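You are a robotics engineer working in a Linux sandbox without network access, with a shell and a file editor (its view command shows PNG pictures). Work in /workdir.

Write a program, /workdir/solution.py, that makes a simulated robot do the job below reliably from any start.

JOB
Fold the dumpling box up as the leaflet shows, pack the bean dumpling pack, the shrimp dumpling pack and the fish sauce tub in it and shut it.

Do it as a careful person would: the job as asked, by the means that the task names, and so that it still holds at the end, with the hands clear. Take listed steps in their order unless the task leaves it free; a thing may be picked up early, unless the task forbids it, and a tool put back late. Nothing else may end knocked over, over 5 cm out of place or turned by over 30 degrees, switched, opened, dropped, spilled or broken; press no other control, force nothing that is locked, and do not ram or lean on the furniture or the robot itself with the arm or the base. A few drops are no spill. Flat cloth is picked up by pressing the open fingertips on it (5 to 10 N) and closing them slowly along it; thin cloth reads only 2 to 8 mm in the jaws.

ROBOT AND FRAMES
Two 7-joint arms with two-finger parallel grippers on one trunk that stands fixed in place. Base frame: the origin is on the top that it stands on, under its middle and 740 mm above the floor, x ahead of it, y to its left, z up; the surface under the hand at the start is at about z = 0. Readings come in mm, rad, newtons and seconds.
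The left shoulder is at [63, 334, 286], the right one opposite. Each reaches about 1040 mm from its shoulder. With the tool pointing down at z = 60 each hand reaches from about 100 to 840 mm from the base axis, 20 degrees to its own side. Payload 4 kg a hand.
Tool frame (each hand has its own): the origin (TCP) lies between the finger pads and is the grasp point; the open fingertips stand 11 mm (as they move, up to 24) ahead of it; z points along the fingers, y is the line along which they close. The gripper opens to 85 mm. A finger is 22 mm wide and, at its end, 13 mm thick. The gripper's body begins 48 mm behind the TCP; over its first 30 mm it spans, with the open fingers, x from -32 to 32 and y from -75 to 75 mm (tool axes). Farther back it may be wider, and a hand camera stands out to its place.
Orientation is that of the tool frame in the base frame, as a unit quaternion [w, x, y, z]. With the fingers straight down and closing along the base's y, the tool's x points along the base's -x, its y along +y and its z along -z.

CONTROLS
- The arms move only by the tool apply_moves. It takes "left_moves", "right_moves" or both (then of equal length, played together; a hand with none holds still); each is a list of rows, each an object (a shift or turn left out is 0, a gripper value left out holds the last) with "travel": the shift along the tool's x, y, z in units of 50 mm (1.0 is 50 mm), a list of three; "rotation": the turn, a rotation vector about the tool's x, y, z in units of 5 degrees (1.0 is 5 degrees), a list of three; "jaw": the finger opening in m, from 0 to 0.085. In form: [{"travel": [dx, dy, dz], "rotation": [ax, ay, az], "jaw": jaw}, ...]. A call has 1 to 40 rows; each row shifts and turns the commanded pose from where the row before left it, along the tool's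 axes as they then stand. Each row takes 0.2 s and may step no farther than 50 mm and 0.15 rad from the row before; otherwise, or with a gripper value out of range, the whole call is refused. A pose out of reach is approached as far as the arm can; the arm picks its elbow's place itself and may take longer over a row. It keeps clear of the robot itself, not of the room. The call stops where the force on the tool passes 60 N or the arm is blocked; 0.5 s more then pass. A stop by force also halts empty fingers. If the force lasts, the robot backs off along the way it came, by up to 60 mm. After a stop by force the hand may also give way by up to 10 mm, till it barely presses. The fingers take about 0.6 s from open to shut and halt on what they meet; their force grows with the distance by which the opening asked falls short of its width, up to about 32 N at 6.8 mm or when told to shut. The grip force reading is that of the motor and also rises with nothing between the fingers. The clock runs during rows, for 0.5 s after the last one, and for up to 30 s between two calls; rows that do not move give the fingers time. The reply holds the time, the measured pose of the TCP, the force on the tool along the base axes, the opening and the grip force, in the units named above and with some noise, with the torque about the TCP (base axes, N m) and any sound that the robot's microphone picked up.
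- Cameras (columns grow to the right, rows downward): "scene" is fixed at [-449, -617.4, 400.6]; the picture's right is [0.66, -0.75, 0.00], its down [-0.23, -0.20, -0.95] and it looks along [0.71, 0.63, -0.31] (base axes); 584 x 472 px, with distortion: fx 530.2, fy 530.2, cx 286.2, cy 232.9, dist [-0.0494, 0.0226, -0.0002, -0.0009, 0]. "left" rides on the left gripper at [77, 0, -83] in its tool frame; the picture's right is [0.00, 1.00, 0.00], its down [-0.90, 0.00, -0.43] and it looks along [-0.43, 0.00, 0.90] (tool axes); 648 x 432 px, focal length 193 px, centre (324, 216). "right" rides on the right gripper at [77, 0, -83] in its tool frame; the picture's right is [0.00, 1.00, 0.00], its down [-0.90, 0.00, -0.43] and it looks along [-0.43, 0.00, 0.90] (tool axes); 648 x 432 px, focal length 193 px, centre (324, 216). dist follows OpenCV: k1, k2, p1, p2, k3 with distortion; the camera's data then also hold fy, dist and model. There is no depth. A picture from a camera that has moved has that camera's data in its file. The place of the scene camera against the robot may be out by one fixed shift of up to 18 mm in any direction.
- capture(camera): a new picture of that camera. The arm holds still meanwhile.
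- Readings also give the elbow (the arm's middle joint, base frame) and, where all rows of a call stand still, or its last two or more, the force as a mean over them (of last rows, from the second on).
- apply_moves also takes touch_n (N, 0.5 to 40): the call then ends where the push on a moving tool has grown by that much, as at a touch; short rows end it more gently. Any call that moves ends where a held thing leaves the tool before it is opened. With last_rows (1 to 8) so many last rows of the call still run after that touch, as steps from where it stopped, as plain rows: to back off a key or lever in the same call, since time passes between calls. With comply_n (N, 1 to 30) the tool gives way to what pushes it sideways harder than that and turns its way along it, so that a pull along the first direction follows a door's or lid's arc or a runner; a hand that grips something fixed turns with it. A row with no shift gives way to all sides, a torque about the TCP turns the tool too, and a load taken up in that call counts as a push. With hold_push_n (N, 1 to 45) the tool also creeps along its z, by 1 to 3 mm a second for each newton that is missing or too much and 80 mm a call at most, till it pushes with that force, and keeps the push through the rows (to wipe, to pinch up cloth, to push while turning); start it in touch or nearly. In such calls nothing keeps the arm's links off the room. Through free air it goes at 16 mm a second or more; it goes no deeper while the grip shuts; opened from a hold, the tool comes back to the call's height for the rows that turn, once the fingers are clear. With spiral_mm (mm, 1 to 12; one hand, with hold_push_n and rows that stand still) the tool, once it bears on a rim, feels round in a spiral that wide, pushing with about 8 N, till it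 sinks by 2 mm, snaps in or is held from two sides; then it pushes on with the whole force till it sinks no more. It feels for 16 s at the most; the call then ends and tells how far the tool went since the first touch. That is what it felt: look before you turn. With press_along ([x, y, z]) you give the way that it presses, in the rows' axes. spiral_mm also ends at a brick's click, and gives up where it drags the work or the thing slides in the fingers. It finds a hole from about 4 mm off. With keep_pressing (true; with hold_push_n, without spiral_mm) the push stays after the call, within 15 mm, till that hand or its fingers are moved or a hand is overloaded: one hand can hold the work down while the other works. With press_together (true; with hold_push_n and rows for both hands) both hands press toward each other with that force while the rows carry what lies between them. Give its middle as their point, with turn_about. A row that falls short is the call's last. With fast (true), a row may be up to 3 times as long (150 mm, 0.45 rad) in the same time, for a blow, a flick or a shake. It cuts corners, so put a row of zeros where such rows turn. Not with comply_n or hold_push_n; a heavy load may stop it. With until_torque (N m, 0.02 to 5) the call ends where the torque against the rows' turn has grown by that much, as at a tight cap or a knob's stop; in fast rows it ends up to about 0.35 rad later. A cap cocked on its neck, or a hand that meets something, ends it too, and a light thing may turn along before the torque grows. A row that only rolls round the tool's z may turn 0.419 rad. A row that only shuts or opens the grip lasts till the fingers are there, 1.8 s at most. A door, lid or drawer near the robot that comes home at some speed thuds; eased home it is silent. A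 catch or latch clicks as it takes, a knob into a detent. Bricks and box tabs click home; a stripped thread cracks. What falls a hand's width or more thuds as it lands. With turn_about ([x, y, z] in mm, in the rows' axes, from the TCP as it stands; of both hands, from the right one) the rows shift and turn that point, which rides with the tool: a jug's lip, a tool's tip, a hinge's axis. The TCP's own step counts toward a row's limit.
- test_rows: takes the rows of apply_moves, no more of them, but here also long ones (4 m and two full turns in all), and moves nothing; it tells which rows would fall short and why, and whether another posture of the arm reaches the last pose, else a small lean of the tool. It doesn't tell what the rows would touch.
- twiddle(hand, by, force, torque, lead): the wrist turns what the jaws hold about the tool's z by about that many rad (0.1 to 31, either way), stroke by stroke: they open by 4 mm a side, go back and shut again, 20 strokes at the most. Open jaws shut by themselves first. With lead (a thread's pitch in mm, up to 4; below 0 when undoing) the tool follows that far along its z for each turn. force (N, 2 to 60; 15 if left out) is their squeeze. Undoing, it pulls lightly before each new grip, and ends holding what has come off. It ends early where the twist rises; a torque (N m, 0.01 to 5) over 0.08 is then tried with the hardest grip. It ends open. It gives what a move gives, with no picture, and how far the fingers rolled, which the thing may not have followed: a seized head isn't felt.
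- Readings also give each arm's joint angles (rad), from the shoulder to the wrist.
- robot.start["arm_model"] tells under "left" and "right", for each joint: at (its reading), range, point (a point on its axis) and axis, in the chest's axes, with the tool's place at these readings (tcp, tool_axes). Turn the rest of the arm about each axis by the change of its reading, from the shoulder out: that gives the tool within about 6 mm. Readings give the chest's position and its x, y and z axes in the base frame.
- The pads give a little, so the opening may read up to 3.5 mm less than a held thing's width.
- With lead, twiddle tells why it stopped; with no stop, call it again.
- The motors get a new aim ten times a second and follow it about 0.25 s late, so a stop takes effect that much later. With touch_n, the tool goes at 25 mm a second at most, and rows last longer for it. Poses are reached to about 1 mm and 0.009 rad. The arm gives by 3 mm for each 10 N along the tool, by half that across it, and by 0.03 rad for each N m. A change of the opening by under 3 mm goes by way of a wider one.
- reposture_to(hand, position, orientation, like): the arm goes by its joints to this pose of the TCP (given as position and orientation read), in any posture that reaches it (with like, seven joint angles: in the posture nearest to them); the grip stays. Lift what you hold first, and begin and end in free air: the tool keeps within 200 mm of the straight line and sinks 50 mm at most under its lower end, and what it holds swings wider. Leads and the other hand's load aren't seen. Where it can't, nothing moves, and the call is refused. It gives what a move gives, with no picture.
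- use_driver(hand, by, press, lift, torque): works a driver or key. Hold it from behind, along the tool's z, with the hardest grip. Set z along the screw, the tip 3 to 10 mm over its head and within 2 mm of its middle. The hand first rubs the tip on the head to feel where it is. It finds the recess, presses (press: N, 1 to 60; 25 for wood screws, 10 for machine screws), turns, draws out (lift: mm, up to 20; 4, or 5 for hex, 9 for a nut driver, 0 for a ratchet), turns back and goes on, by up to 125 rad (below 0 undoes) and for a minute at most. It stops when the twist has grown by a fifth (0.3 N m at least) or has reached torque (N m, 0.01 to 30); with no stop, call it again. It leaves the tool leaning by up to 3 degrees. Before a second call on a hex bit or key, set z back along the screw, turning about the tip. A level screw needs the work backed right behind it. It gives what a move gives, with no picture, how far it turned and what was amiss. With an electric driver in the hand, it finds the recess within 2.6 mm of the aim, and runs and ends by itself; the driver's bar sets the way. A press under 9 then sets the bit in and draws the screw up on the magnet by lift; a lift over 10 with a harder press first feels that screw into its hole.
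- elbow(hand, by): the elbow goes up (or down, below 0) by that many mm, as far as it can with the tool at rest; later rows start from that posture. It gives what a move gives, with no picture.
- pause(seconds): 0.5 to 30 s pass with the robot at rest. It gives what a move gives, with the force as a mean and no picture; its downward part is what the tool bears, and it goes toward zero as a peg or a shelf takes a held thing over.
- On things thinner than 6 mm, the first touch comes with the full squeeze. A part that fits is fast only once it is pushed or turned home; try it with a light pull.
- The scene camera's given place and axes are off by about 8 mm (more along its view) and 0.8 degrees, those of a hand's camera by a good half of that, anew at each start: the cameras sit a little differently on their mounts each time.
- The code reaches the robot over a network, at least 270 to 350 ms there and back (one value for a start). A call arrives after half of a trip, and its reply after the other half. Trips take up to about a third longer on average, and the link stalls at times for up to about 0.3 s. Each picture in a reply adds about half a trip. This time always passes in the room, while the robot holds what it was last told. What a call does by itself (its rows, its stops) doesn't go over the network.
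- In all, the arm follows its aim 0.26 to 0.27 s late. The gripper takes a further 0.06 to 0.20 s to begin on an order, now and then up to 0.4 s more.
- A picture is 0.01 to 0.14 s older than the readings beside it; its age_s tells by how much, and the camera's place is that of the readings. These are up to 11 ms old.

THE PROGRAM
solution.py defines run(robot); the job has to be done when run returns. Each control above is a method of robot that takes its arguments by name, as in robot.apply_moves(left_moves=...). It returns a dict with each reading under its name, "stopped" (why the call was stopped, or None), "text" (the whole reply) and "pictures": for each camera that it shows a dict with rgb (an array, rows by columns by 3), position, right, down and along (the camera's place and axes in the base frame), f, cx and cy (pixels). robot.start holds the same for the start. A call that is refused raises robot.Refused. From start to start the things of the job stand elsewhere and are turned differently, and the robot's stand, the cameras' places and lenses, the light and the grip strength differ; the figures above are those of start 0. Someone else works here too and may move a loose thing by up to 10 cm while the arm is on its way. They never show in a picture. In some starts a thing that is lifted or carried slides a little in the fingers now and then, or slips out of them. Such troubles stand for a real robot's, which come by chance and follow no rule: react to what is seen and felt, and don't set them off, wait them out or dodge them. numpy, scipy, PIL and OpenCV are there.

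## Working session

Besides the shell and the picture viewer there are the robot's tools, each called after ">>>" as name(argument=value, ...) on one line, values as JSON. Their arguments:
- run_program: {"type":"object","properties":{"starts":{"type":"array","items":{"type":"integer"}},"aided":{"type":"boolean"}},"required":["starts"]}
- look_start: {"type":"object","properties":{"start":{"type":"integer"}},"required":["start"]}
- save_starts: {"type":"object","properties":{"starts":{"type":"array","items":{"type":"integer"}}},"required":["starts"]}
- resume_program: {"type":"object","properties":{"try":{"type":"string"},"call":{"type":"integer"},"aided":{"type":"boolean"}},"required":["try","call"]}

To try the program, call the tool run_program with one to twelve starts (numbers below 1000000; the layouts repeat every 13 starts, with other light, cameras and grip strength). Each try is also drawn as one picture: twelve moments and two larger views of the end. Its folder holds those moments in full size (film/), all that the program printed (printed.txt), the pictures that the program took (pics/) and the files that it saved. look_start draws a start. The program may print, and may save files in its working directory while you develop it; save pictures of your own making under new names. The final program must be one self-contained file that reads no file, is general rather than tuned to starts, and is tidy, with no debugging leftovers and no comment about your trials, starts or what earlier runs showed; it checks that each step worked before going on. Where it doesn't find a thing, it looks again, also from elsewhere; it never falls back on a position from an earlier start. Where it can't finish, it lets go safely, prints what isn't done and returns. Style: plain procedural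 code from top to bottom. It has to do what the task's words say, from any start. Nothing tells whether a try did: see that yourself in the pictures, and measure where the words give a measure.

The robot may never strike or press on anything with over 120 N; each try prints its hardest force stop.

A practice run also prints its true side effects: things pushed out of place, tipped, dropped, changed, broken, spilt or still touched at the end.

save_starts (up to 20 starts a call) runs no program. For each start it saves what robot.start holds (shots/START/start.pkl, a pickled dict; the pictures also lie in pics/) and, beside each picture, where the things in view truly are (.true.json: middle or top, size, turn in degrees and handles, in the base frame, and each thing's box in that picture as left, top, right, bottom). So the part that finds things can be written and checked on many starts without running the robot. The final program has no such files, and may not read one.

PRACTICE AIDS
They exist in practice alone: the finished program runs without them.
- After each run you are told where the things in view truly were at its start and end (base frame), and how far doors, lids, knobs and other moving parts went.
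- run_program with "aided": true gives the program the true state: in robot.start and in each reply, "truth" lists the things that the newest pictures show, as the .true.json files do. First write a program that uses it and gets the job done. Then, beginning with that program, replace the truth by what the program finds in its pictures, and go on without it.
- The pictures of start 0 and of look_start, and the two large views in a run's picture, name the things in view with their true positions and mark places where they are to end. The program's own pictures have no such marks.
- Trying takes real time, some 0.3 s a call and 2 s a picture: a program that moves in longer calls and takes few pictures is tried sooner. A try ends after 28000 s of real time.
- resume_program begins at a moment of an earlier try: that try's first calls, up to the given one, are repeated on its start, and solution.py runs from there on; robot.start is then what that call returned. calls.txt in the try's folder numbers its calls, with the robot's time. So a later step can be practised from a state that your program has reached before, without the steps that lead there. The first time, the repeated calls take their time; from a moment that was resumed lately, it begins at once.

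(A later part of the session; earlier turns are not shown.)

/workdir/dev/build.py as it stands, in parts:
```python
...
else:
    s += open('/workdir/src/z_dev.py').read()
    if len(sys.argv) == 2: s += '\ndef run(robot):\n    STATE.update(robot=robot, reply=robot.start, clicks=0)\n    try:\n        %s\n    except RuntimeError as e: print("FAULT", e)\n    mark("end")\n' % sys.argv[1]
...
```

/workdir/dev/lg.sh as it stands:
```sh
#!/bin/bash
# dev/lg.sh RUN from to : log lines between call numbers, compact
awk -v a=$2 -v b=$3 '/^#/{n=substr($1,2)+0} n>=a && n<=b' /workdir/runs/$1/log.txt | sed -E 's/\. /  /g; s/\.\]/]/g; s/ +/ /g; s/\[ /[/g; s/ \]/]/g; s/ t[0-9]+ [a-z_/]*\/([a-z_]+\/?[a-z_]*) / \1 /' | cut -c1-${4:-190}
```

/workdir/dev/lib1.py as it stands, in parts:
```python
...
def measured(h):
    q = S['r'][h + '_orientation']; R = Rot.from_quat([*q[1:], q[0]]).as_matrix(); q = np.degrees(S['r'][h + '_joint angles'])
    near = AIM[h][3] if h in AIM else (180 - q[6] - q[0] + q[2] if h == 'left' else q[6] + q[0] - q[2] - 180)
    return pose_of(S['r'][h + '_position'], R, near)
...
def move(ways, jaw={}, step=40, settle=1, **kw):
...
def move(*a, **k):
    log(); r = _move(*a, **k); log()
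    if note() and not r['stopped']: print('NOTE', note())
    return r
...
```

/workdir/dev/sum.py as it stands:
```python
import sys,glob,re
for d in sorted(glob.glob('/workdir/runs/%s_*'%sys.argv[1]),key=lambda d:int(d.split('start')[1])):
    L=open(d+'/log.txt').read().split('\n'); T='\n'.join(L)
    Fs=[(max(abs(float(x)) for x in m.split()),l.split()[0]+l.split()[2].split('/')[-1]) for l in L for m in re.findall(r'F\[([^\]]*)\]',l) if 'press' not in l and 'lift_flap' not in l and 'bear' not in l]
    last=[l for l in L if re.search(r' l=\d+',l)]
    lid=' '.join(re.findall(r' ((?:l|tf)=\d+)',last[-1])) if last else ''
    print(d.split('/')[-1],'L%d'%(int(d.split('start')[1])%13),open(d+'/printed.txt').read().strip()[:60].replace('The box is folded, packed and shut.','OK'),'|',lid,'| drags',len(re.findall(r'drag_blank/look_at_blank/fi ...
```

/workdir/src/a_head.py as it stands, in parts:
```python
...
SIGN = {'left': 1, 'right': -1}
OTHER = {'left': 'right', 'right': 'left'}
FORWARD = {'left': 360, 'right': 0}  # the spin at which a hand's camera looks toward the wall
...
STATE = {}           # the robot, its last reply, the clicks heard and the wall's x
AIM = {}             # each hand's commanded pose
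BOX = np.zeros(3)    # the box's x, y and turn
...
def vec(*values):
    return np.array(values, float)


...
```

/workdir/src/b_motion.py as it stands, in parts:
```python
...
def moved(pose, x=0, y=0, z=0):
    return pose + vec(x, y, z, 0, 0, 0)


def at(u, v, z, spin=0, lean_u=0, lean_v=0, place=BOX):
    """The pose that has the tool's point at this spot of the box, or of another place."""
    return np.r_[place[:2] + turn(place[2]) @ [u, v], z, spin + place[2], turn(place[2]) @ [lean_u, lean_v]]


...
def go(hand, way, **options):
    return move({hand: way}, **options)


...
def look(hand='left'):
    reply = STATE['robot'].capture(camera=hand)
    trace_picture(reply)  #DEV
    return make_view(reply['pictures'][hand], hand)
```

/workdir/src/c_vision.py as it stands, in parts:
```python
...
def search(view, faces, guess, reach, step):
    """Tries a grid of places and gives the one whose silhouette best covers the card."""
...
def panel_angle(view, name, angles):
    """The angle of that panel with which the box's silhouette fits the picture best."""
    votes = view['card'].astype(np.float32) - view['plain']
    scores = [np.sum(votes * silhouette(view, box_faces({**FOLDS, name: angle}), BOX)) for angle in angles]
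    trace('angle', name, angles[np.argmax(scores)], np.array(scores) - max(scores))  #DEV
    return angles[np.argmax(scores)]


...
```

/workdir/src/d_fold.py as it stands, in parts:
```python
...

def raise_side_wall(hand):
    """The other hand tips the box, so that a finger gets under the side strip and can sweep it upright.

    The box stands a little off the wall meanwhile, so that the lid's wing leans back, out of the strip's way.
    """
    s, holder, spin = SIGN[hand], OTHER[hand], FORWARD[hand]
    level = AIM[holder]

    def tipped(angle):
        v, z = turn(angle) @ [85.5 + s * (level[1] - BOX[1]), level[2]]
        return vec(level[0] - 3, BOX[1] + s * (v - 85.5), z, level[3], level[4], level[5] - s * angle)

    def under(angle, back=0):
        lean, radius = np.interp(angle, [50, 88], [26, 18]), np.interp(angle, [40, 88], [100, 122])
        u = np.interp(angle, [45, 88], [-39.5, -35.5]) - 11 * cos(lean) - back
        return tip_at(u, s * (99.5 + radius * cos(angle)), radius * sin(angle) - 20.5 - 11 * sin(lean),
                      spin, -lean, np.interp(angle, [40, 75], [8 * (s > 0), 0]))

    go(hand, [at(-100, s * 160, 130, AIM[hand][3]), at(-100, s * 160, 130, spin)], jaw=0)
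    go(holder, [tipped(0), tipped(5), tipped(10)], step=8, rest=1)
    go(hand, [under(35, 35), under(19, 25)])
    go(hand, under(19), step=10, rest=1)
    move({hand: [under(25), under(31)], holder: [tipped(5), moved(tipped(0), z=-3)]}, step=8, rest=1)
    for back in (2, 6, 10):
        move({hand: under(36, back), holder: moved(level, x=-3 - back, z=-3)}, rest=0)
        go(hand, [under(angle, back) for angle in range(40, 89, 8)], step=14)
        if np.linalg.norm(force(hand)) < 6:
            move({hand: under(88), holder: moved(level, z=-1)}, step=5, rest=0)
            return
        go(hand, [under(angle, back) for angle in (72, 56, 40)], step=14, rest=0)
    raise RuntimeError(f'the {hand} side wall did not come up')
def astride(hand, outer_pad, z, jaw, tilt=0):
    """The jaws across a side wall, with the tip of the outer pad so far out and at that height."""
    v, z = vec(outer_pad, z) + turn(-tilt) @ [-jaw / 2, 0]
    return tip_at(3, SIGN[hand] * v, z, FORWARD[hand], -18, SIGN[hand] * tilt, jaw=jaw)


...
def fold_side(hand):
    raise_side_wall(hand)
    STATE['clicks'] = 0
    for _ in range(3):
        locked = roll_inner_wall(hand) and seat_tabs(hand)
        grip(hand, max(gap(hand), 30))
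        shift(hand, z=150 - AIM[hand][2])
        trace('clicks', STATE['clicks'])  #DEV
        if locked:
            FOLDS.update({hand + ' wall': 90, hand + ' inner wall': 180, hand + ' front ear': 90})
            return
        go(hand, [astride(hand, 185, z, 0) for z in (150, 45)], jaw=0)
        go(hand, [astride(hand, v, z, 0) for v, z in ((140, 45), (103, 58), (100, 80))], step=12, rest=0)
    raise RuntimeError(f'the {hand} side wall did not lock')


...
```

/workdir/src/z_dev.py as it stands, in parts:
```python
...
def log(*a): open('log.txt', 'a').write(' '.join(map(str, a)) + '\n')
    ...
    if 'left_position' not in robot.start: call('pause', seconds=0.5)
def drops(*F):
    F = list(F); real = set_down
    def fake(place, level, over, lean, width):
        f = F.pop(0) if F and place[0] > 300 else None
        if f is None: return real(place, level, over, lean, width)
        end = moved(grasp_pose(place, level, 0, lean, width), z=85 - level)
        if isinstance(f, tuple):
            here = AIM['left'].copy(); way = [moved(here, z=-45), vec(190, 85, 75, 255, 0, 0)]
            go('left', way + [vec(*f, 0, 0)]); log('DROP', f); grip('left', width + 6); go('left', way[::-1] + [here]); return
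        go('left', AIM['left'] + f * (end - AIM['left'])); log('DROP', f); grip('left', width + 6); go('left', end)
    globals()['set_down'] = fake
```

>>> run_program(starts=[1021,1027,1040,1047,1081,1033], aided=true)

```text
start 1021: the program ran to its end; ended at 833 s after 328 calls; force stops 0; side effects: none; picture: runs/065_start1021/film.png
truly, at the start (base frame, mm): dumpling box middle [93.0, 166.0, 1.0], turned -87.0 degrees; bean dumpling pack middle [34.0, -218.0, 9.0], turned 121.0 degrees; shrimp dumpling pack middle [172.0, -230.0, 9.0], turned -20.0 degrees; fish sauce tub middle [198.0, -25.0, 9.0], turned -121.0 degrees; leaflet middle [355.0, -291.0, 133.0], turned -93.0 degrees; dumpling box tuck flap middle [350.0, 180.0, 1.0], turned to -0.0 degrees (shut 90.0, open 0.0); dumpling box lid middle [267.0, 175.0, 1.0], turned to -0.0 degrees (shut 90.0, open 0.0); dumpling box left lid wing middle [262.0, 278.0, 1.0], turned to 0.0 degrees (shut 90.0, open 0.0); dumpling box right lid wing middle [273.0, 72.0, 1.0], turned to 0.0 degrees (shut 90.0, open 0.0); dumpling box back wall middle [181.0, 171.0, 1.0], turned to -0.0 degrees (shut 90.0, open 0.0); dumpling box left back ear middle [173.0, 277.0, 1.0], turned to 0.0 degrees (shut 90.0, open 0.0); dumpling box right back ear middle [185.0, 64.0, 1.0], turned to 0.0 degrees (shut 90.0, open 0.0)
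truly, at the end (base frame, mm): dumpling box left wall top middle [439.0, 429.0, 69.0], turned to 90.4 degrees (shut 90.0, open 0.0); dumpling box lid middle [443.0, 346.0, 69.0], turned to 90.6 degrees (shut 90.0, open 0.0); dumpling box left lid wing middle [440.0, 419.0, 44.0], turned to 99.1 degrees (shut 90.0, open 0.0); dumpling box tuck flap middle [391.0, 344.0, 38.0], turned to 89.0 degrees (shut 90.0, open 0.0); dumpling box front wall middle [388.0, 344.0, 35.0], turned to 90.1 degrees (shut 90.0, open 0.0); dumpling box left inner wall middle [439.0, 427.0, 36.0], turned to 89.0 degrees (shut 90.0, open 0.0); dumpling box left outer wall middle [439.0, 432.0, 35.0], turned to 89.6 degrees (shut 90.0, open 0.0); dumpling box right wall top middle [445.0, 262.0, 69.0], turned to 88.9 degrees (shut 90.0, open 0.0); dumpling box back wall middle [495.0, 348.0, 35.0], turned to 89.5 degrees (shut 90.0, open 0.0); dumpling box right lid wing middle [446.0, 271.0, 43.0], turned to 96.1 degrees (shut 90.0, open 0.0); dumpling box right inner wall middle [445.0, 265.0, 36.0], turned to 90.5 degrees (shut 90.0, open 0.0); dumpling box right outer wall middle [445.0, 260.0, 35.0], turned to 89.6 degrees (shut 90.0, open 0.0)
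truly, parts that move: dumpling box tuck flap turns from 90 (shut) to 0 (open) degrees: -0 at the start, -0 to 113.2 on the way, 89 at the end; dumpling box lid turns from 90 (shut) to 0 (open) degrees: -0 at the start, -2 to 90.6 on the way, 90.6 at the end; dumpling box left lid wing turns from 90 (shut) to 0 (open) degrees: 0 at the start, 0 to 172 on the way, 99.1 at the end; dumpling box right lid wing turns from 90 (shut) to 0 (open) degrees: 0 at the start, 0 to 172 on the way, 96.1 at the end; dumpling box back wall turns from 90 (shut) to 0 (open) degrees: -0 at the start, -0.1 to 90.1 on the way, 89.5 at the end; dumpling box left back ear turns from 90 (shut) to 0 (open) degrees: 0 at the start, 0 to 172 on the way, 89.5 at the end; dumpling box right back ear turns from 90 (shut) to 0 (open) degrees: 0 at the start, 0 to 172 on the way, 89.5 at the end; dumpling box right inner wall turns from 90 (shut) to 0 (open) degrees: 0 at the start, 0 to 106.7 on the way, 90.5 at the end
The box is folded, packed and shut.

start 1027: the program ran to its end; ended at 879 s after 344 calls; force stops 0; side effects: none; picture: runs/065_start1027/film.png
truly, at the start (base frame, mm): dumpling box middle [168.0, 161.0, 1.0], turned -90.0 degrees; bean dumpling pack middle [183.0, -280.0, 9.0], turned 75.0 degrees; dumpling box inside top [172.0, 161.0, 2.0], turned -90.0 degrees; shrimp dumpling pack middle [122.0, -185.0, 9.0], turned 179.0 degrees; fish sauce tub middle [15.0, -201.0, 9.0], turned -102.0 degrees; leaflet middle [398.0, -230.0, 133.0], turned -89.0 degrees; dumpling box right lid wing middle [342.0, 58.0, 1.0], turned to 0.0 degrees (shut 90.0, open 0.0); dumpling box lid middle [341.0, 161.0, 1.0], turned to -0.0 degrees (shut 90.0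, open 0.0); dumpling box tuck flap middle [425.0, 162.0, 1.0], turned to -0.0 degrees (shut 90.0, open 0.0); dumpling box right back ear middle [254.0, 54.0, 1.0], turned to 0.0 degrees (shut 90.0, open 0.0); dumpling box back wall middle [255.0, 161.0, 1.0], turned to -0.0 degrees (shut 90.0, open 0.0); dumpling box left lid wing middle [342.0, 264.0, 1.0], turned to 0.0 degrees (shut 90.0, open 0.0); dumpling box right outer wall middle [168.0, 41.0, 1.0], turned to -0.0 degrees (shut 90.0, open 0.0); dumpling box right wall top middle [168.0, 4.0, 1.0], turned to 0.0 degrees (shut 90.0, open 0.0); dumpling box left back ear middle [253.0, 268.0, 1.0], turned to 0.0 degrees (shut 90.0, open 0.0); dumpling box right inner wall middle [168.0, -32.0, 1.0], turned to 0.0 degrees (shut 90.0, open 0.0)
truly, at the end (base frame, mm): dumpling box left wall top middle [435.0, 431.0, 69.0], turned to 88.8 degrees (shut 90.0, open 0.0); dumpling box lid middle [443.0, 347.0, 69.0], turned to 92.2 degrees (shut 90.0, open 0.0); dumpling box left lid wing middle [439.0, 422.0, 43.0], turned to 96.0 degrees (shut 90.0, open 0.0); dumpling box tuck flap middle [389.0, 345.0, 37.0], turned to 87.3 degrees (shut 90.0, open 0.0); dumpling box front wall middle [386.0, 344.0, 35.0], turned to 90.1 degrees (shut 90.0, open 0.0); dumpling box left inner wall middle [436.0, 428.0, 36.0], turned to 90.6 degrees (shut 90.0, open 0.0); dumpling box left outer wall middle [435.0, 433.0, 35.0], turned to 89.6 degrees (shut 90.0, open 0.0); dumpling box right wall top middle [443.0, 263.0, 69.0], turned to 89.5 degrees (shut 90.0, open 0.0); dumpling box back wall middle [494.0, 349.0, 35.0], turned to 88.1 degrees (shut 90.0, open 0.0); dumpling box right lid wing middle [445.0, 272.0, 43.0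], turned to 95.8 degrees (shut 90.0, open 0.0); dumpling box right inner wall middle [443.0, 266.0, 36.0], turned to 89.9 degrees (shut 90.0, open 0.0); dumpling box right outer wall middle [443.0, 261.0, 35.0], turned to 89.6 degrees (shut 90.0, open 0.0); leaflet middle [398.0, -230.0, 133.0], turned -89.0 degrees
truly, parts that move: dumpling box right lid wing turns from 90 (shut) to 0 (open) degrees: 0 at the start, 0 to 172 on the way, 95.8 at the end; dumpling box lid turns from 90 (shut) to 0 (open) degrees: -0 at the start, -2.1 to 92.2 on the way, 92.2 at the end; dumpling box tuck flap turns from 90 (shut) to 0 (open) degrees: -0 at the start, -0 to 113.3 on the way, 87.3 at the end; dumpling box right back ear turns from 90 (shut) to 0 (open) degrees: 0 at the start, 0 to 172 on the way, 89.5 at the end; dumpling box back wall turns from 90 (shut) to 0 (open) degrees: -0 at the start, -0.1 to 90.1 on the way, 88.1 at the end; dumpling box left lid wing turns from 90 (shut) to 0 (open) degrees: 0 at the start, 0 to 172 on the way, 96 at the end; dumpling box right outer wall turns from 90 (shut) to 0 (open) degrees: -0 at the start, -0.7 to 90.4 on the way, 89.6 at the end; dumpling box right wall top turns from 90 (shut) to 0 (open) degrees: 0 at the start, 0 to 102.8 on the way, 89.5 at the end
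The box is folded, packed and shut.

start 1040: the program ran to its end; ended at 542 s after 230 calls; force stops 0; side effects: none; picture: runs/065_start1040/film.png
truly, at the start (base frame, mm): dumpling box middle [168.0, 161.0, 1.0], turned -90.0 degrees; bean dumpling pack middle [183.0, -280.0, 9.0], turned 75.0 degrees; dumpling box inside top [172.0, 161.0, 2.0], turned -90.0 degrees; shrimp dumpling pack middle [122.0, -185.0, 9.0], turned 179.0 degrees; fish sauce tub middle [15.0, -201.0, 9.0], turned -102.0 degrees; leaflet middle [393.0, -228.0, 133.0], turned -89.0 degrees; dumpling box right lid wing middle [342.0, 58.0, 1.0], turned to 0.0 degrees (shut 90.0, open 0.0); dumpling box lid middle [341.0, 161.0, 1.0], turned to -0.0 degrees (shut 90.0, open 0.0); dumpling box tuck flap middle [425.0, 162.0, 1.0], turned to -0.0 degrees (shut 90.0, open 0.0); dumpling box right back ear middle [254.0, 54.0, 1.0], turned to 0.0 degrees (shut 90.0, open 0.0); dumpling box back wall middle [255.0, 161.0, 1.0], turned to -0.0 degrees (shut 90.0, open 0.0); dumpling box left lid wing middle [342.0, 264.0, 1.0], turned to 0.0 degrees (shut 90.0, open 0.0); dumpling box right outer wall middle [168.0, 41.0, 1.0], turned to -0.0 degrees (shut 90.0, open 0.0); dumpling box right wall top middle [168.0, 4.0, 1.0], turned to 0.0 degrees (shut 90.0, open 0.0); dumpling box right inner wall middle [168.0, -32.0, 1.0], turned to 0.0 degrees (shut 90.0, open 0.0); dumpling box left back ear middle [253.0, 268.0, 1.0], turned to 0.0 degrees (shut 90.0, open 0.0)
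truly, at the end (base frame, mm): dumpling box middle [446.0, 344.0, 1.0], turned -90.0 degrees; bean dumpling pack middle [183.0, -280.0, 9.0], turned 75.0 degrees; dumpling box inside top [450.0, 344.0, 2.0], turned -90.0 degrees; shrimp dumpling pack middle [122.0, -185.0, 9.0], turned 179.0 degrees; fish sauce tub middle [15.0, -201.0, 9.0], turned -102.0 degrees; dumpling box right wall top middle [446.0, 260.0, 69.0], turned to 87.5 degrees (shut 90.0, open 0.0); dumpling box left lid wing middle [498.0, 447.0, 122.0], turned to 1.0 degrees (shut 90.0, open 0.0); dumpling box right lid wing middle [498.0, 241.0, 122.0], turned to 1.0 degrees (shut 90.0, open 0.0); dumpling box right inner wall middle [446.0, 263.0, 36.0], turned to 91.9 degrees (shut 90.0, open 0.0); dumpling box right outer wall middle [446.0, 258.0, 35.0], turned to 89.6 degrees (shut 90.0, open 0.0); dumpling box front wall middle [392.0, 344.0, 35.0], turned to 89.2 degrees (shut 90.0, open 0.0); dumpling box lid middle [499.0, 344.0, 121.0], turned to 0.4 degrees (shut 90.0, open 0.0); dumpling box tuck flap middle [498.0, 344.0, 205.0], turned to 0.3 degrees (shut 90.0, open 0.0); dumpling box left front ear middle [415.0, 427.0, 34.0], turned to 90.4 degrees (shut 90.0, open 0.0); dumpling box back wall middle [499.0, 344.0, 35.0], turned to 90.0 degrees (shut 90.0, open 0.0); dumpling box left back ear middle [475.0, 427.0, 33.0], turned to 90.1 degrees (shut 90.0, open 0.0)
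truly, parts that move: dumpling box right lid wing turns from 90 (shut) to 0 (open) degrees: 0 at the start, 0 to 1.5 on the way, 1 at the end; dumpling box lid turns from 90 (shut) to 0 (open) degrees: -0 at the start, -0 to 1 on the way, 0.4 at the end; dumpling box tuck flap turns from 90 (shut) to 0 (open) degrees: -0 at the start, -0 to 0.5 on the way, 0.3 at the end; dumpling box right back ear turns from 90 (shut) to 0 (open) degrees: 0 at the start, 0 to 172 on the way, 89.5 at the end; dumpling box back wall turns from 90 (shut) to 0 (open) degrees: -0 at the start, -0.1 to 90.1 on the way, 90 at the end; dumpling box left lid wing turns from 90 (shut) to 0 (open) degrees: 0 at the start, 0 to 1.2 on the way, 1 at the end; dumpling box right outer wall turns from 90 (shut) to 0 (open) degrees: -0 at the start, -0.2 to 90.4 on the way, 89.6 at the end; dumpling box right wall top turns from 90 (shut) to 0 (open) degrees: 0 at the start, 0 to 102.7 on the way, 87.5 at the end
Stopped: the left side wall did not lock. Not done: lock the side walls; pack the three items; shut the lid

start 1047: the program ran to its end; ended at 963 s after 365 calls; force stops 0; side effects: none; picture: runs/065_start1047/film.png
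truly, at the start (base frame, mm): dumpling box middle [93.0, 166.0, 1.0], turned -87.0 degrees; bean dumpling pack middle [34.0, -218.0, 9.0], turned 121.0 degrees; dumpling box inside top [97.0, 166.0, 2.0], turned -87.0 degrees; shrimp dumpling pack middle [172.0, -230.0, 9.0], turned -20.0 degrees; fish sauce tub middle [198.0, -25.0, 9.0], turned -121.0 degrees; leaflet middle [355.0, -297.0, 133.0], turned -93.0 degrees; dumpling box tuck flap middle [350.0, 180.0, 1.0], turned to -0.0 degrees (shut 90.0, open 0.0); dumpling box lid middle [267.0, 175.0, 1.0], turned to -0.0 degrees (shut 90.0, open 0.0); dumpling box left lid wing middle [262.0, 278.0, 1.0], turned to 0.0 degrees (shut 90.0, open 0.0); dumpling box right lid wing middle [273.0, 72.0, 1.0], turned to 0.0 degrees (shut 90.0, open 0.0); dumpling box back wall middle [181.0, 171.0, 1.0], turned to -0.0 degrees (shut 90.0, open 0.0); dumpling box left back ear middle [173.0, 277.0, 1.0], turned to 0.0 degrees (shut 90.0, open 0.0); dumpling box right back ear middle [185.0, 64.0, 1.0], turned to 0.0 degrees (shut 90.0, open 0.0)
truly, at the end (base frame, mm): dumpling box middle [442.0, 347.0, 1.0], turned -88.0 degrees; dumpling box left wall top middle [440.0, 430.0, 69.0], turned to 89.8 degrees (shut 90.0, open 0.0); dumpling box lid middle [444.0, 347.0, 68.0], turned to 90.5 degrees (shut 90.0, open 0.0); dumpling box left lid wing middle [441.0, 421.0, 43.0], turned to 95.8 degrees (shut 90.0, open 0.0); dumpling box tuck flap middle [391.0, 345.0, 37.0], turned to 89.1 degrees (shut 90.0, open 0.0); dumpling box front wall middle [389.0, 345.0, 35.0], turned to 89.9 degrees (shut 90.0, open 0.0); dumpling box left inner wall middle [440.0, 427.0, 36.0], turned to 89.6 degrees (shut 90.0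, open 0.0); dumpling box left outer wall middle [440.0, 433.0, 35.0], turned to 89.6 degrees (shut 90.0, open 0.0); dumpling box right wall top middle [445.0, 263.0, 69.0], turned to 89.9 degrees (shut 90.0, open 0.0); dumpling box back wall middle [496.0, 348.0, 35.0], turned to 90.0 degrees (shut 90.0, open 0.0); dumpling box right lid wing middle [446.0, 273.0, 43.0], turned to 99.2 degrees (shut 90.0, open 0.0); dumpling box right inner wall middle [445.0, 266.0, 36.0], turned to 89.5 degrees (shut 90.0, open 0.0); dumpling box right outer wall middle [445.0, 261.0, 35.0], turned to 89.6 degrees (shut 90.0, open 0.0)
truly, parts that move: dumpling box tuck flap turns from 90 (shut) to 0 (open) degrees: -0 at the start, -0 to 113.2 on the way, 89.1 at the end; dumpling box lid turns from 90 (shut) to 0 (open) degrees: -0 at the start, -1.1 to 90.5 on the way, 90.5 at the end; dumpling box left lid wing turns from 90 (shut) to 0 (open) degrees: 0 at the start, 0 to 172 on the way, 95.8 at the end; dumpling box right lid wing turns from 90 (shut) to 0 (open) degrees: 0 at the start, 0 to 172 on the way, 99.2 at the end; dumpling box back wall turns from 90 (shut) to 0 (open) degrees: -0 at the start, -0 to 90.1 on the way, 90 at the end; dumpling box left back ear turns from 90 (shut) to 0 (open) degrees: 0 at the start, 0 to 172 on the way, 89.5 at the end; dumpling box right back ear turns from 90 (shut) to 0 (open) degrees: 0 at the start, 0 to 172 on the way, 89.5 at the end; dumpling box right inner wall turns from 90 (shut) to 0 (open) degrees: 0 at the start, 0 to 104.4 on the way, 89.5 at the end
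The box is folded, packed and shut.

start 1081: the program ran to its end; ended at 840 s after 320 calls; force stops 0; side effects: none; picture: runs/065_start1081/film.png
truly, at the start (base frame, mm): dumpling box middle [70.0, 164.0, 1.0], turned -109.0 degrees; bean dumpling pack middle [114.0, -64.0, 9.0], turned -71.0 degrees; shrimp dumpling pack middle [121.0, -166.0, 9.0], turned -157.0 degrees; fish sauce tub middle [9.0, -230.0, 9.0], turned -99.0 degrees; leaflet middle [343.0, -206.0, 133.0], turned -90.0 degrees; dumpling box left lid wing middle [268.0, 206.0, 1.0], turned to 0.0 degrees (shut 90.0, open 0.0); dumpling box tuck flap middle [314.0, 82.0, 1.0], turned to -0.0 degrees (shut 90.0, open 0.0); dumpling box lid middle [235.0, 109.0, 1.0], turned to -0.0 degrees (shut 90.0, open 0.0); dumpling box left back ear middle [186.0, 238.0, 1.0], turned to 0.0 degrees (shut 90.0, open 0.0); dumpling box back wall middle [153.0, 136.0, 1.0], turned to -0.0 degrees (shut 90.0, open 0.0); dumpling box right lid wing middle [203.0, 11.0, 1.0], turned to 0.0 degrees (shut 90.0, open 0.0); dumpling box left outer wall middle [108.0, 278.0, 1.0], turned to -0.0 degrees (shut 90.0, open 0.0); dumpling box left wall top middle [120.0, 312.0, 1.0], turned to 0.0 degrees (shut 90.0, open 0.0); dumpling box left inner wall middle [131.0, 346.0, 1.0], turned to 0.0 degrees (shut 90.0, open 0.0); dumpling box right back ear middle [117.0, 35.0, 1.0], turned to 0.0 degrees (shut 90.0, open 0.0); dumpling box left front ear middle [23.0, 293.0, 1.0], turned to -0.0 degrees (shut 90.0, open 0.0)
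truly, at the end (base frame, mm): dumpling box left wall top middle [390.0, 482.0, 69.0], turned to 90.7 degrees (shut 90.0, open 0.0); dumpling box lid middle [394.0, 398.0, 69.0], turned to 90.7 degrees (shut 90.0, open 0.0); dumpling box left lid wing middle [392.0, 473.0, 44.0], turned to 96.5 degrees (shut 90.0, open 0.0); dumpling box tuck flap middle [341.0, 397.0, 38.0], turned to 88.8 degrees (shut 90.0, open 0.0); dumpling box front wall middle [339.0, 397.0, 35.0], turned to 90.0 degrees (shut 90.0, open 0.0); dumpling box left inner wall middle [390.0, 479.0, 36.0], turned to 88.6 degrees (shut 90.0, open 0.0); dumpling box left outer wall middle [390.0, 484.0, 35.0], turned to 89.6 degrees (shut 90.0, open 0.0); dumpling box right wall top middle [395.0, 314.0, 69.0], turned to 87.5 degrees (shut 90.0, open 0.0); dumpling box back wall middle [446.0, 400.0, 35.0], turned to 89.2 degrees (shut 90.0, open 0.0); dumpling box right lid wing middle [396.0, 323.0, 44.0], turned to 96.1 degrees (shut 90.0, open 0.0); dumpling box right inner wall middle [394.0, 317.0, 36.0], turned to 91.9 degrees (shut 90.0, open 0.0); dumpling box right outer wall middle [395.0, 312.0, 35.0], turned to 89.6 degrees (shut 90.0, open 0.0)
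truly, parts that move: dumpling box left lid wing turns from 90 (shut) to 0 (open) degrees: 0 at the start, 0 to 172 on the way, 96.5 at the end; dumpling box tuck flap turns from 90 (shut) to 0 (open) degrees: -0 at the start, -0 to 113.3 on the way, 88.8 at the end; dumpling box lid turns from 90 (shut) to 0 (open) degrees: -0 at the start, -1.4 to 90.7 on the way, 90.7 at the end; dumpling box left back ear turns from 90 (shut) to 0 (open) degrees: 0 at the start, 0 to 172 on the way, 89.5 at the end; dumpling box back wall turns from 90 (shut) to 0 (open) degrees: -0 at the start, -0.1 to 90.1 on the way, 89.2 at the end; dumpling box right lid wing turns from 90 (shut) to 0 (open) degrees: 0 at the start, 0 to 172 on the way, 96.1 at the end; dumpling box left outer wall turns from 90 (shut) to 0 (open) degrees: -0 at the start, -0 to 90.4 on the way, 89.6 at the end; dumpling box left wall top turns from 90 (shut) to 0 (open) degrees: 0 at the start, 0 to 100.5 on the way, 90.7 at the end
The box is folded, packed and shut.

start 1033: the program ran to its end; ended at 1078 s after 399 calls; force stops 0; side effects: none; picture: runs/065_start1033/film.png
truly, at the start (base frame, mm): dumpling box middle [188.0, 171.0, 1.0], turned -80.0 degrees; bean dumpling pack middle [177.0, -291.0, 9.0], turned 169.0 degrees; dumpling box inside top [192.0, 172.0, 2.0], turned -80.0 degrees; shrimp dumpling pack middle [179.0, -102.0, 9.0], turned 48.0 degrees; fish sauce tub middle [183.0, -201.0, 9.0], turned 3.0 degrees; leaflet middle [380.0, -281.0, 133.0], turned -92.0 degrees; dumpling box right lid wing middle [377.0, 99.0, 1.0], turned to 0.0 degrees (shut 90.0, open 0.0); dumpling box right back ear middle [290.0, 80.0, 1.0], turned to 0.0 degrees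 (shut 90.0, open 0.0); dumpling box lid middle [359.0, 201.0, 1.0], turned to -0.0 degrees (shut 90.0, open 0.0); dumpling box back wall middle [274.0, 186.0, 1.0], turned to -0.0 degrees (shut 90.0, open 0.0); dumpling box tuck flap middle [441.0, 215.0, 1.0], turned to -0.0 degrees (shut 90.0, open 0.0); dumpling box right outer wall middle [208.0, 53.0, 1.0], turned to -0.0 degrees (shut 90.0, open 0.0); dumpling box right wall top middle [214.0, 17.0, 1.0], turned to 0.0 degrees (shut 90.0, open 0.0); dumpling box right inner wall middle [220.0, -18.0, 1.0], turned to 0.0 degrees (shut 90.0, open 0.0); dumpling box left lid wing middle [342.0, 302.0, 1.0], turned to 0.0 degrees (shut 90.0, open 0.0); dumpling box left back ear middle [254.0, 291.0, 1.0], turned to 0.0 degrees (shut 90.0, open 0.0)
truly, at the end (base frame, mm): dumpling box left wall top middle [439.0, 426.0, 69.0], turned to 90.4 degrees (shut 90.0, open 0.0); dumpling box lid middle [444.0, 342.0, 69.0], turned to 91.1 degrees (shut 90.0, open 0.0); dumpling box left lid wing middle [441.0, 417.0, 44.0], turned to 95.9 degrees (shut 90.0, open 0.0); dumpling box tuck flap middle [391.0, 341.0, 39.0], turned to 88.5 degrees (shut 90.0, open 0.0); dumpling box front wall middle [388.0, 341.0, 35.0], turned to 90.5 degrees (shut 90.0, open 0.0); dumpling box left inner wall middle [439.0, 423.0, 36.0], turned to 89.0 degrees (shut 90.0, open 0.0); dumpling box left outer wall middle [439.0, 428.0, 35.0], turned to 89.6 degrees (shut 90.0, open 0.0); dumpling box right wall top middle [444.0, 258.0, 69.0], turned to 91.2 degrees (shut 90.0, open 0.0); dumpling box back wall middle [496.0, 344.0, 35.0], turned to 88.5 degrees (shut 90.0, open 0.0); dumpling box right lid wing middle [446.0, 268.0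, 44.0], turned to 96.3 degrees (shut 90.0, open 0.0); dumpling box right inner wall middle [444.0, 261.0, 36.0], turned to 88.1 degrees (shut 90.0, open 0.0); dumpling box right outer wall middle [444.0, 256.0, 35.0], turned to 89.6 degrees (shut 90.0, open 0.0)
truly, parts that move: dumpling box right lid wing turns from 90 (shut) to 0 (open) degrees: 0 at the start, 0 to 172 on the way, 96.3 at the end; dumpling box right back ear turns from 90 (shut) to 0 (open) degrees: 0 at the start, 0 to 172 on the way, 89.5 at the end; dumpling box lid turns from 90 (shut) to 0 (open) degrees: -0 at the start, -2.1 to 91.1 on the way, 91.1 at the end; dumpling box back wall turns from 90 (shut) to 0 (open) degrees: -0 at the start, -0 to 90.1 on the way, 88.5 at the end; dumpling box tuck flap turns from 90 (shut) to 0 (open) degrees: -0 at the start, -0 to 113.3 on the way, 88.5 at the end; dumpling box right outer wall turns from 90 (shut) to 0 (open) degrees: -0 at the start, -0 to 90.4 on the way, 89.6 at the end; dumpling box right wall top turns from 90 (shut) to 0 (open) degrees: 0 at the start, 0 to 102.9 on the way, 91.2 at the end; dumpling box right inner wall turns from 90 (shut) to 0 (open) degrees: 0 at the start, 0 to 98 on the way, 88.1 at the end
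The box is folded, packed and shut.
```

```bash
cd /workdir && python3 dev/sum.py 065 | sed -E 's/WRIST.*//'; for s in 1021 1027 1047 1033; do grep -E 'PIC.*lies_in' runs/065_start$s/log.txt | sed -E 's/.*\(.fish/(fish/; s/\.0//g' | uniq | tr '\n' ' '; echo; done; n=$(grep -n 'raise_side_wall' runs/065_start1040/log.txt | tail -4 | head -1 | sed -E 's/.*#([0-9]+).*/\1/'); dev/lg.sh 065_start1040 $n 226 400 | sed -E 's/(bw|fw|rbe|rfe|riw|row|rwt)=(8[7-9]|9[0-2]) //g; s/; the comm.*//; s/stopped in row/stop/; s/\((left|right) hand\): the//' | cut -c1-200
```

```text
065_start1021 L7 OK | l=91 tf=89 | drags 2 ears 2 clicks ['2', '2'] seat 0 slips 0 picks 3 wings 2 F [(8, '#24drag_blank'), (10, '#36drag_blank')] 
065_start1027 L0 OK | l=92 tf=87 | drags 2 ears 2 clicks ['2', '2'] seat 0 slips 1 picks 4 wings 2 F [(11, '#36drag_blank'), (12, '#199seat_tabs')] 
065_start1033 L6 OK | l=91 tf=88 | drags 2 ears 2 clicks ['2', '2'] seat 0 slips 1 picks 7 wings 2 F [(11, '#201seat_tabs'), (11, '#172seat_tabs')] 
065_start1040 L0 Stopped: the left side wall did not lock. Not done: lock the |  | drags 2 ears 2 clicks ['2', '0', '0', '0'] seat 0 slips 0 picks 0 wings 0 F [(11, '#36drag_blank'), (17, '#170seat_tabs')] 
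065_start1047 L7 OK | l=90 tf=89 | drags 2 ears 2 clicks ['2', '2'] seat 0 slips 0 picks 5 wings 2 F [(9, '#159raise_side_wall'), (10, '#35drag_blank')] 
065_start1081 L2 OK | l=91 tf=89 | drags 2 ears 2 clicks ['2', '2'] seat 0 slips 0 picks 3 wings 2 F [(18, '#195seat_tabs'), (19, '#166seat_tabs')] 
(fish', [198, -25, 9], -121, 0) (fish', [448, 344, 46], -66, 0) 
(fish', [15, -201, 9], -102, 0) (fish', [449, 348, 46], -95, 0) 
(fish', [198, -25, 9], -121, 0) (fish', [206, -3, 9], 149, 0) (fish', [197, 12, 9], 25, 0) (fish', [448, 347, 46], 62, 0) 
(fish', [183, -201, 9], 3, 0) (fish', [194, 2, 9], -112, 0) (fish', [142, 49, 9], -110, 0) (fish', [196, 0, 9], -57, 0) (fish', [345, 149, 9], -57, 0) (fish', [448, 341, 46], -19, 0) 
#187 raise_side_wall lfe=103 B[446 343 1] y0 t0 | l [-60.6 188 49.7] e[-0.7 -0.4 2.2] F[0.4 0.1 0.6] g0.1 | r [-53.5 -54.6 52.9] e[-0 2.7 3.9] F[-4.9 -3.1 8] g2.0 
#188 raise_side_wall lfe=103 B[446 343 1] y0 t0 | l [-62.4 183.7 55.6] e[-0.6 0.1 0.8] F[0.2 0.4 1] g0.1 | r [-53.8 -54.6 52.9] e[1.7 2.7 3.9] F[-2.6 -2.1 7.1] g2.0 
#189 raise_side_wall lbe=92 lfe=103 llw=1 B[446 344 1] y0 t0 | l [-55.1 103.6 122] e[0.3 -0.2 1.1] F[-0.3 -0.6 -0.3] g0.1 
#190 raise_side_wall lbe=92 lfe=103 llw=1 B[446 344 1] y0 t0 | l [-53.4 103.8 121.5] e[0 0.1 0.6] F[0.1 -0.9 0.4] g0.1 | r [-53.6 -54.2 52.8] e[-3.1 3.1 1.8] F[-7 -1.5 6.3] g2.0 
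#191 roll_inner_wall lbe=92 lfe=103 llw=1 B[446 344 1] y0 t0 | l [-3.3 66.1 100.5] e[1.1 2.1 0.7] F[-0.7 0.1 -0.1] g0.1 
#192 grip lbe=92 lfe=103 llw=1 B[446 344 1] y0 t0 | l [-3 65.8 100.4] e[1.4 1.8 0.6] F[0 0 0] g63.9 
#193 roll_inner_wall lbe=92 lfe=103 B[446 344 1] y0 t0 | l [-2.6 77.1 80.9] e[-0.4 0.4 0.6] F[0.6 -0.1 0.2] g63.9 
#194 roll_inner_wall lbe=92 lfe=103 B[446 344 1] y0 t0 | l [-3.1 57.6 60] e[-0.5 -0.4 -1.3] F[-0.3 0.2 -0.1] g60.0 
#195 roll_inner_wall lbe=92 lfe=103 B[446 344 1] y0 t0 | l [-3.6 65.8 56.9] e[-0.2 -0.2 -0.9] F[-0 -0.1 -0.3] g46.1 
#196 roll_inner_wall lbe=92 lfe=103 B[446 344 1] y0 t0 | l [-4.6 71.6 51.8] e[-0.6 -0.4 0.5] F[0 -0.1 -0.1] g34.0 
#197 roll_inner_wall lbe=92 lfe=103 B[446 344 1] y0 t0 | l [-4.1 77.8 49.2] e[0.1 -0.2 0.8] F[0.2 -0 -0.1] g19.8 
#198 roll_inner_wall lbe=90 lfe=90 B[446 344 1] y0 t0 | l [-4.3 82.2 50.6] e[0.2 0.2 -0.2] F[0 0.2 -0.1] g4.3 
#199 grip lbe=90 lfe=90 B[446 344 1] y0 t0 | l [-4.3 82.1 50.6] e[0.1 0 -0.1] F[-0.2 0 -0] g30.4 
#200 fold_side lbe=90 lfe=90 B[446 344 1] y0 t0 | l [-2 81.3 149.4] e[2.4 -0.8 -0.6] F[-0.1 0.3 0.9] g30.4 
 >> clicks 0
#201 fold_side lbe=90 lfe=90 B[446 344 1] y0 t0 | l [-7 185.5 67.6] e[-2.6 0.5 -0.2] F[0.3 0 -0.5] g0.0 
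#202 fold_side lbe=90 lfe=90 B[446 344 1] y0 t0 | l [-4 99.9 102.8] e[0.4 -0.1 -0] F[-0.1 0.1 -0.7] g0.0 
#203 roll_inner_wall lbe=90 lfe=90 B[446 344 1] y0 t0 | l [-3.6 63.9 100.4] e[0.8 -0.1 0.6] F[-0.3 -0.9 0.4] g0.0 
#204 grip lbe=90 lfe=90 B[446 344 1] y0 t0 | l [-3.5 63.8 100.6] e[0.9 -0.2 0.8] F[-0.1 0.1 0.1] g63.7 
#205 roll_inner_wall lbe=90 lfe=90 B[446 344 1] y0 t0 | l [-1.7 76.9 80.5] e[0.5 0.2 0.2] F[0.2 -0.2 0.1] g63.7 
#206 roll_inner_wall lbe=90 lfe=90 B[446 344 1] y0 t0 | l [-2.4 57.9 60.2] e[0.2 -0.1 -1.1] F[-0.1 0.3 0] g59.7 
#207 roll_inner_wall lbe=92 lfe=92 B[446 344 1] y0 t0 | l [-3.6 65.7 58.3] e[-0.2 -0.3 0.5] F[-0.1 0.1 -0] g45.6 
#208 roll_inner_wall lbe=92 lfe=92 B[446 344 1] y0 t0 | l [-3.8 72.7 51.9] e[0.2 0.7 0.6] F[-0.1 0.2 0.2] g33.7 
#209 roll_inner_wall lbe=92 lfe=92 B[446 344 1] y0 t0 | l [-4.6 78.2 48.7] e[-0.4 0.2 0.3] F[-0.2 -0.2 0] g19.8 
#210 roll_inner_wall lbe=90 lfe=90 B[446 344 1] y0 t0 | l [-4 81.9 51.1] e[0.5 -0.1 0.3] F[0.2 -0.1 0.3] g4.0 
#211 grip lbe=90 lfe=90 B[446 344 1] y0 t0 | l [-4.1 81.9 51] e[0.2 -0.1 0.1] F[0 -0.1 0.1] g29.3 
#212 fold_side lfe=90 B[446 344 1] y0 t0 | l [-4.3 80.1 149.8] e[-0.2 -1.8 -0.2] F[-0.1 0.3 0.5] g29.3 
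 >> clicks 0
#213 fold_side lbe=90 lfe=90 B[446 344 1] y0 t0 | l [-6.3 184.4 66] e[-1.9 -0.6 -1.8] F[0.3 0.3 -0.8] g0.1 
#214 fold_side lbe=90 lfe=90 B[446 344 1] y0 t0 | l [-3.2 101.3 104] e[1.2 1.3 1.2] F[-0.1 -0.7 0.3] g0.1 
#215 roll_inner_wall lbe=90 lfe=90 B[446 344 1] y0 t0 | l [-3.9 64.5 101] e[0.5 0.5 1.2] F[0.1 -0.4 -0.2] g0.1 
#216 grip lbe=90 lfe=90 B[446 344 1] y0 t0 | l [-3.7 64.4 101.3] e[0.7 0.4 1.5] F[-0.1 -0.1 -0.1] g64.2 
#217 roll_inner_wall lbe=90 lfe=90 B[446 344 1] y0 t0 | l [-1.6 76.8 81.2] e[0.6 0.1 0.9] F[-0.2 0.2 0.3] g64.2 
#218 roll_inner_wall lbe=90 lfe=90 B[446 344 1] y0 t0 | l [-1.8 58.8 60.8] e[0.8 0.8 -0.5] F[0 -0.3 -0.3] g60.3 
#219 roll_inner_wall lbe=90 lfe=90 B[446 344 1] y0 t0 | l [-3.1 65.4 58.2] e[0.3 -0.6 0.4] F[0 0.3 -0.1] g46.5 
#220 roll_inner_wall lbe=90 lfe=90 B[446 344 1] y0 t0 | l [-4.1 72.2 50.8] e[-0.1 0.2 -0.5] F[-0.1 0.2 -0.2] g34.5 
#221 roll_inner_wall lbe=90 lfe=90 B[446 344 1] y0 t0 | l [-4.2 77.4 48] e[0 -0.6 -0.4] F[-0 0.2 0.1] g20.4 
#222 roll_inner_wall lbe=90 lfe=90 B[446 344 1] y0 t0 | l [-4.5 82.3 49.9] e[-0 0.3 -0.9] F[0 -0.1 0.3] g4.8 
#223 grip lbe=90 lfe=90 B[446 344 1] y0 t0 | l [-4.5 82.3 49.9] e[-0 0.2 -0.5] F[-0.1 -0.1 -0.1] g29.7 
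#224 fold_side lfe=90 B[446 344 1] y0 t0 | l [-3.4 84.5 150.8] e[1.1 2.3 0.8] F[-0.7 -0 0.5] g29.7 
 >> clicks 0
#225 fold_side lfe=90 B[446 344 1] y0 t0 | l [-5.4 186.3 68.8] e[-1 1.3 1] F[0.4 0.1 -0.9] g0.2 
#226 fold_side lbe=90 lfe=90 B[446 344 1] y0 t0 | l [-4.1 98.5 103.5] e[0.3 -1.5 0.7] F[0.2 -0.6 -0.1] g0.2 
MARK 226 fault
```

```bash
cd /workdir && dev/lg.sh 065_start1040 181 187 400 | sed -E 's/(rbe|rfe|riw|row|rwt)=(8[7-9]|9[0-2]) //g' | cut -c1-200; python3 - <<'E'
import glob,re
for d in sorted(glob.glob('/workdir/runs/05[56]*')+glob.glob('/workdir/runs/06[345]*')):
    try: L=[l for l in open(d+'/log.txt') if l.startswith('#')]
    except: continue
    out=[]
    for k,l in enumerate(L):
        if 'raise_side_wall' in l and 'raise_side_wall' not in L[k-1]:
            a=L[k+1]; b=L[k+3]
            m=re.search(r'B\[(.*?)\] y(-?\d+) t(\d+)',b); f=re.search(r'\| ([lr]) \[(.*?)\] e.*F\[(.*?)\]',b)
            if m and f:
                w=re.search(f.group(1)+r'ow=(-?\d+)',b)
                out.append('%s z%s t%s ow%s F%s'%(f.group(1),m.group(1).split()[2],m.group(3),w and w.group(1),f.group(3).split()[0]))
    print(d[14:].replace('start',''),*out,end=' || ')
E
```

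```text
#181 find_box bw=90 fw=89 lfe=104 rlw=1 B[446 345 1] y0 t0 | l [-79.4 59.7 240.6] e[1.3 0.3 0.6] F[-0.4 0.3 0.8] g85.3 
#182 PIC fold_sides/look_at_box/find_box
 >> box [445.2 345.6 -0.5]
#183 raise_side_wall bw=90 fw=89 lbe=92 lfe=104 rlw=1 B[446 345 1] y0 t0 | l [-101.5 159 131.8] e[-1.5 -1 1.8] F[0 0.3 -0] g0.1 
#184 raise_side_wall bw=90 fw=89 lbe=92 lfe=103 rlw=1 B[446 335 3] y0 t1 | r [-53.2 -66.3 53.8] e[0.2 0.4 -2.4] F[-2.5 -0.5 -0.4] g2.0 
#185 raise_side_wall bw=90 fw=89 lfe=103 low=-2 B[446 335 3] y0 t1 | l [-87.8 197.6 28.8] e[-2.9 0.3 0.2] F[0.3 0.4 -0.6] g0.1 
#186 raise_side_wall bw=90 fw=89 lfe=103 low=-2 B[446 335 3] y0 t1 | l [-61.6 197 28.6] e[-1.7 -0.2 0] F[-0.4 -0.4 -0.4] g0.1 
#187 raise_side_wall bw=90 fw=89 lfe=103 B[446 343 1] y0 t0 | l [-60.6 188 49.7] e[-0.7 -0.4 2.2] F[0.4 0.1 0.6] g0.1 | r [-53.5 -54.6 52.9] e[-0 2.7 3.9] F[-4.9 -3.1 8] g2.0 
055_13 r z17. t10 owNone F-1.7 l z16. t10 owNone F0.1 || 055_14 r z17. t10 owNone F-0.6 l z18. t10 owNone F-0.7 || 055_15 r z16. t9 ow-2 F-0.6 l z18. t10 owNone F-0.2 || 055_16 r z18. t10 owNone F-0.9 l z19. t10 owNone F-1.2 || 055_17 r z17. t10 owNone F-1.5 l z16. t10 owNone F-0.3 || 055_18 r z16. t10 owNone F-0.1 l z16. t10 owNone F1. || 055_19 r z16. t9 ow-1 F-1.1 l z16. t10 owNone F-0.6 || 055_20 r z17. t10 owNone F-1.3 l z16. t10 owNone F-1.7 || 055_21 r z16. t9 owNone F-0.5 l z16. t10 owNone F-0.5 || 055_22 r z17. t10 owNone F-0.9 l z16. t10 owNone F-0.4 || 055_24 r z12. t7 owNone F-1.1 l z16. t10 owNone F0. || 055_25 r z19. t10 owNone F-1.7 || 056_27 r z14. t8 owNone F-0.6 l z18. t10 owNone F1. || 056_28 r z16. t10 owNone F-0.7 l z16. t10 owNone F-1.4 || 056_29 r z15. t9 owNone F-0.9 l z16. t10 owNone F-0.1 || 056_30 r z15. t9 owNone F0.3 l z19. t10 owNone F-1.3 || 056_31 r z19. t10 owNone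 F-2. l z16. t10 owNone F-0.3 || 056_32 r z11. t6 owNone F-1.1 l z16. t10 owNone F0.9 || 056_33 r z15. t9 owNone F-1. l z15. t9 owNone F-0.1 || 056_34 r z16. t10 owNone F-1.4 l z18. t10 owNone F-0.4 || 056_35 r z16. t10 owNone F-1. l z16. t10 owNone F0.6 || 056_36 r z17. t10 owNone F-1.3 l z16. t10 owNone F0.1 || 056_37 r z15. t9 owNone F-0.8 l z19. t10 owNone F-0.5 || 056_38 r z17. t10 owNone F-1.9 l z17. t10 owNone F-0.7 || 063_1014 r z17. t10 owNone F-1.7 l z18. t10 owNone F-0.3 || 063_1017 r z17. t10 owNone F-1.5 l z16. t10 owNone F-1.3 || 063_1021 r z16. t10 owNone F-0.5 l z17. t10 owNone F-1.7 || 063_1027 r z15. t9 owNone F0.1 l z15. t8 owNone F0.4 || 063_1052 r z16. t10 owNone F-1. l z16. t10 owNone F-0.9 || 063_1071 r z16. t10 owNone F-0.2 l z16. t10 owNone F0.2 || 063_1090 r z18. t10 owNone F-0.5 l z16. t10 owNone F0.4 || 063_1094 r z16. t9 owNone F-1.2 l z16. t10 owNone F0. || 064_1021 r z16. t9 ow-1 F0.6 l z15. t10 owNone F0. || 064_1055 r z17. t10 owNone F-1.5 l z18. t10 owNone F0.7 || 064_1068 r z16. t10 ow-1 F-0.9 l z16. t10 owNone F0.4 || 064_1071 r z16. t10 owNone F-1. l z17. t10 owNone F0.1 || 064_1081 r z16. t10 ow-2 F0.3 l z16. t10 owNone F1.1 || 064_1094 r z17. t10 owNone F-1.1 l z16. t10 owNone F0.1 || 065_1021 r z17. t9 owNone F-0.4 l z16. t10 owNone F0.8 || 065_1027 r z16. t9 owNone F-1.4 l z17. t10 owNone F0.4 || 065_1033 r z16. t10 owNone F-1.5 l z19. t10 owNone F-0.3 || 065_1040 r z16. t10 owNone F0.5 l z3. t1 ow-2 F-0.4 || 065_1047 r z15. t9 owNone F0.3 l z15. t9 owNone F0.1 || 065_1081 r z16. t10 owNone F-0.8 l z16. t10 owNone F-0.6 || 
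```

```bash
cd /workdir && python3 - <<'E'
def sub(path, a, b):
    s=open(path).read(); assert s.count(a)==1, (s.count(a),a)
    open(path,'w').write(s.replace(a,b))
F='src/d_fold.py'
sub(F,'''def raise_side_wall(hand):
    """The other hand tips the box, so that a finger gets under the side strip and can sweep it upright.

    The box stands a little off the wall meanwhile, so that the lid's wing leans back, out of the strip's way.
    """
    s, holder, spin = SIGN[hand], OTHER[hand], FORWARD[hand]
    level = AIM[holder]
''','''def raise_side_wall(hand, extra=0):
    """The other hand tips the box, so that a finger gets under the side strip and can sweep it upright.

    The box stands a little off the wall meanwhile, so that it tips freely and the lid's wing leans out of the strip's way.
    """
    s, holder, spin = SIGN[hand], OTHER[hand], FORWARD[hand]
    level = AIM[holder]
    off_wall = min(measured(holder)[0] - 2, level[0] - 3) - extra
''')
sub(F,"return vec(level[0] - 3, BOX[1]","return vec(off_wall, BOX[1]")
sub(F,'''    go(hand, under(19), step=10, rest=1)
    move({hand: [under(25), under(31)],''','''    go(hand, under(19, extra), step=10, rest=1)
    move({hand: [under(25, extra), under(31, extra)],''')
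sub(F,'''    STATE['clicks'] = 0
    for _ in range(3):
        locked''','''    STATE['clicks'] = 0
    for attempt in range(1, 4):
        locked''')
sub(F,'''        go(hand, [astride(hand, 185, z, 0) for z in (150, 45)], jaw=0)
        go(hand, [astride(hand, v, z, 0) for v, z in ((140, 45), (103, 58), (100, 80))], step=12, rest=0)
''','''        if panel_angle(look(hand), hand + ' wall', range(0, 91, 15)) < 30:
            raise_side_wall(hand, 2 * attempt)
        else:
            go(hand, [astride(hand, 185, z, 0) for z in (150, 45)], jaw=0)
            go(hand, [astride(hand, v, z, 0) for v, z in ((140, 45), (103, 58), (100, 80))], step=12, rest=0)
''')
s=open('src/z_dev.py').read()
s=s.replace("def drops(*F):\n","""def fumble(kind):
    done = set()
    if kind == 'flat':
        real = raise_side_wall
        def fake(hand, extra=0):
            if hand in done: return real(hand, extra)
            done.add(hand); s = SIGN[hand]; log('FUMBLE', kind)
            go(hand, [at(-100, s * 160, 130, AIM[hand][3]), at(-100, s * 160, 130, FORWARD[hand]), astride(hand, 110, 100, 0)], jaw=0)
        globals()['raise_side_wall'] = fake
    else:
        real = roll_inner_wall
        def fake(hand):
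            if hand in done: return real(hand)
            done.add(hand); log('FUMBLE', kind)
            if kind == 'half': go(hand, [moved(AIM[hand], z=14)] + [astride(hand, v, z, 0) for v, z in ((85, 114), (65, 100), (61, 88), (64, 77))], step=10)
            return False
        globals()['roll_inner_wall'] = fake
def drops(*F):
    if F and isinstance(F[0], str): fumble(F[0]); F = F[1:]
""")
open('src/z_dev.py','w').write(s)
E
python3 dev/mkdrop.py "{1040:[None,None,(185,-20,130,200),(190,0,100,200)],1041:['flat',None,None,(190,0,105,180),(185,10,125,180)],1043:['none',None,None,(190,0,115,220),(185,10,100,180)],1044:['half',None,None,(190,0,135,190),(185,10,110,230)]}"
```

```text
(no output)
```

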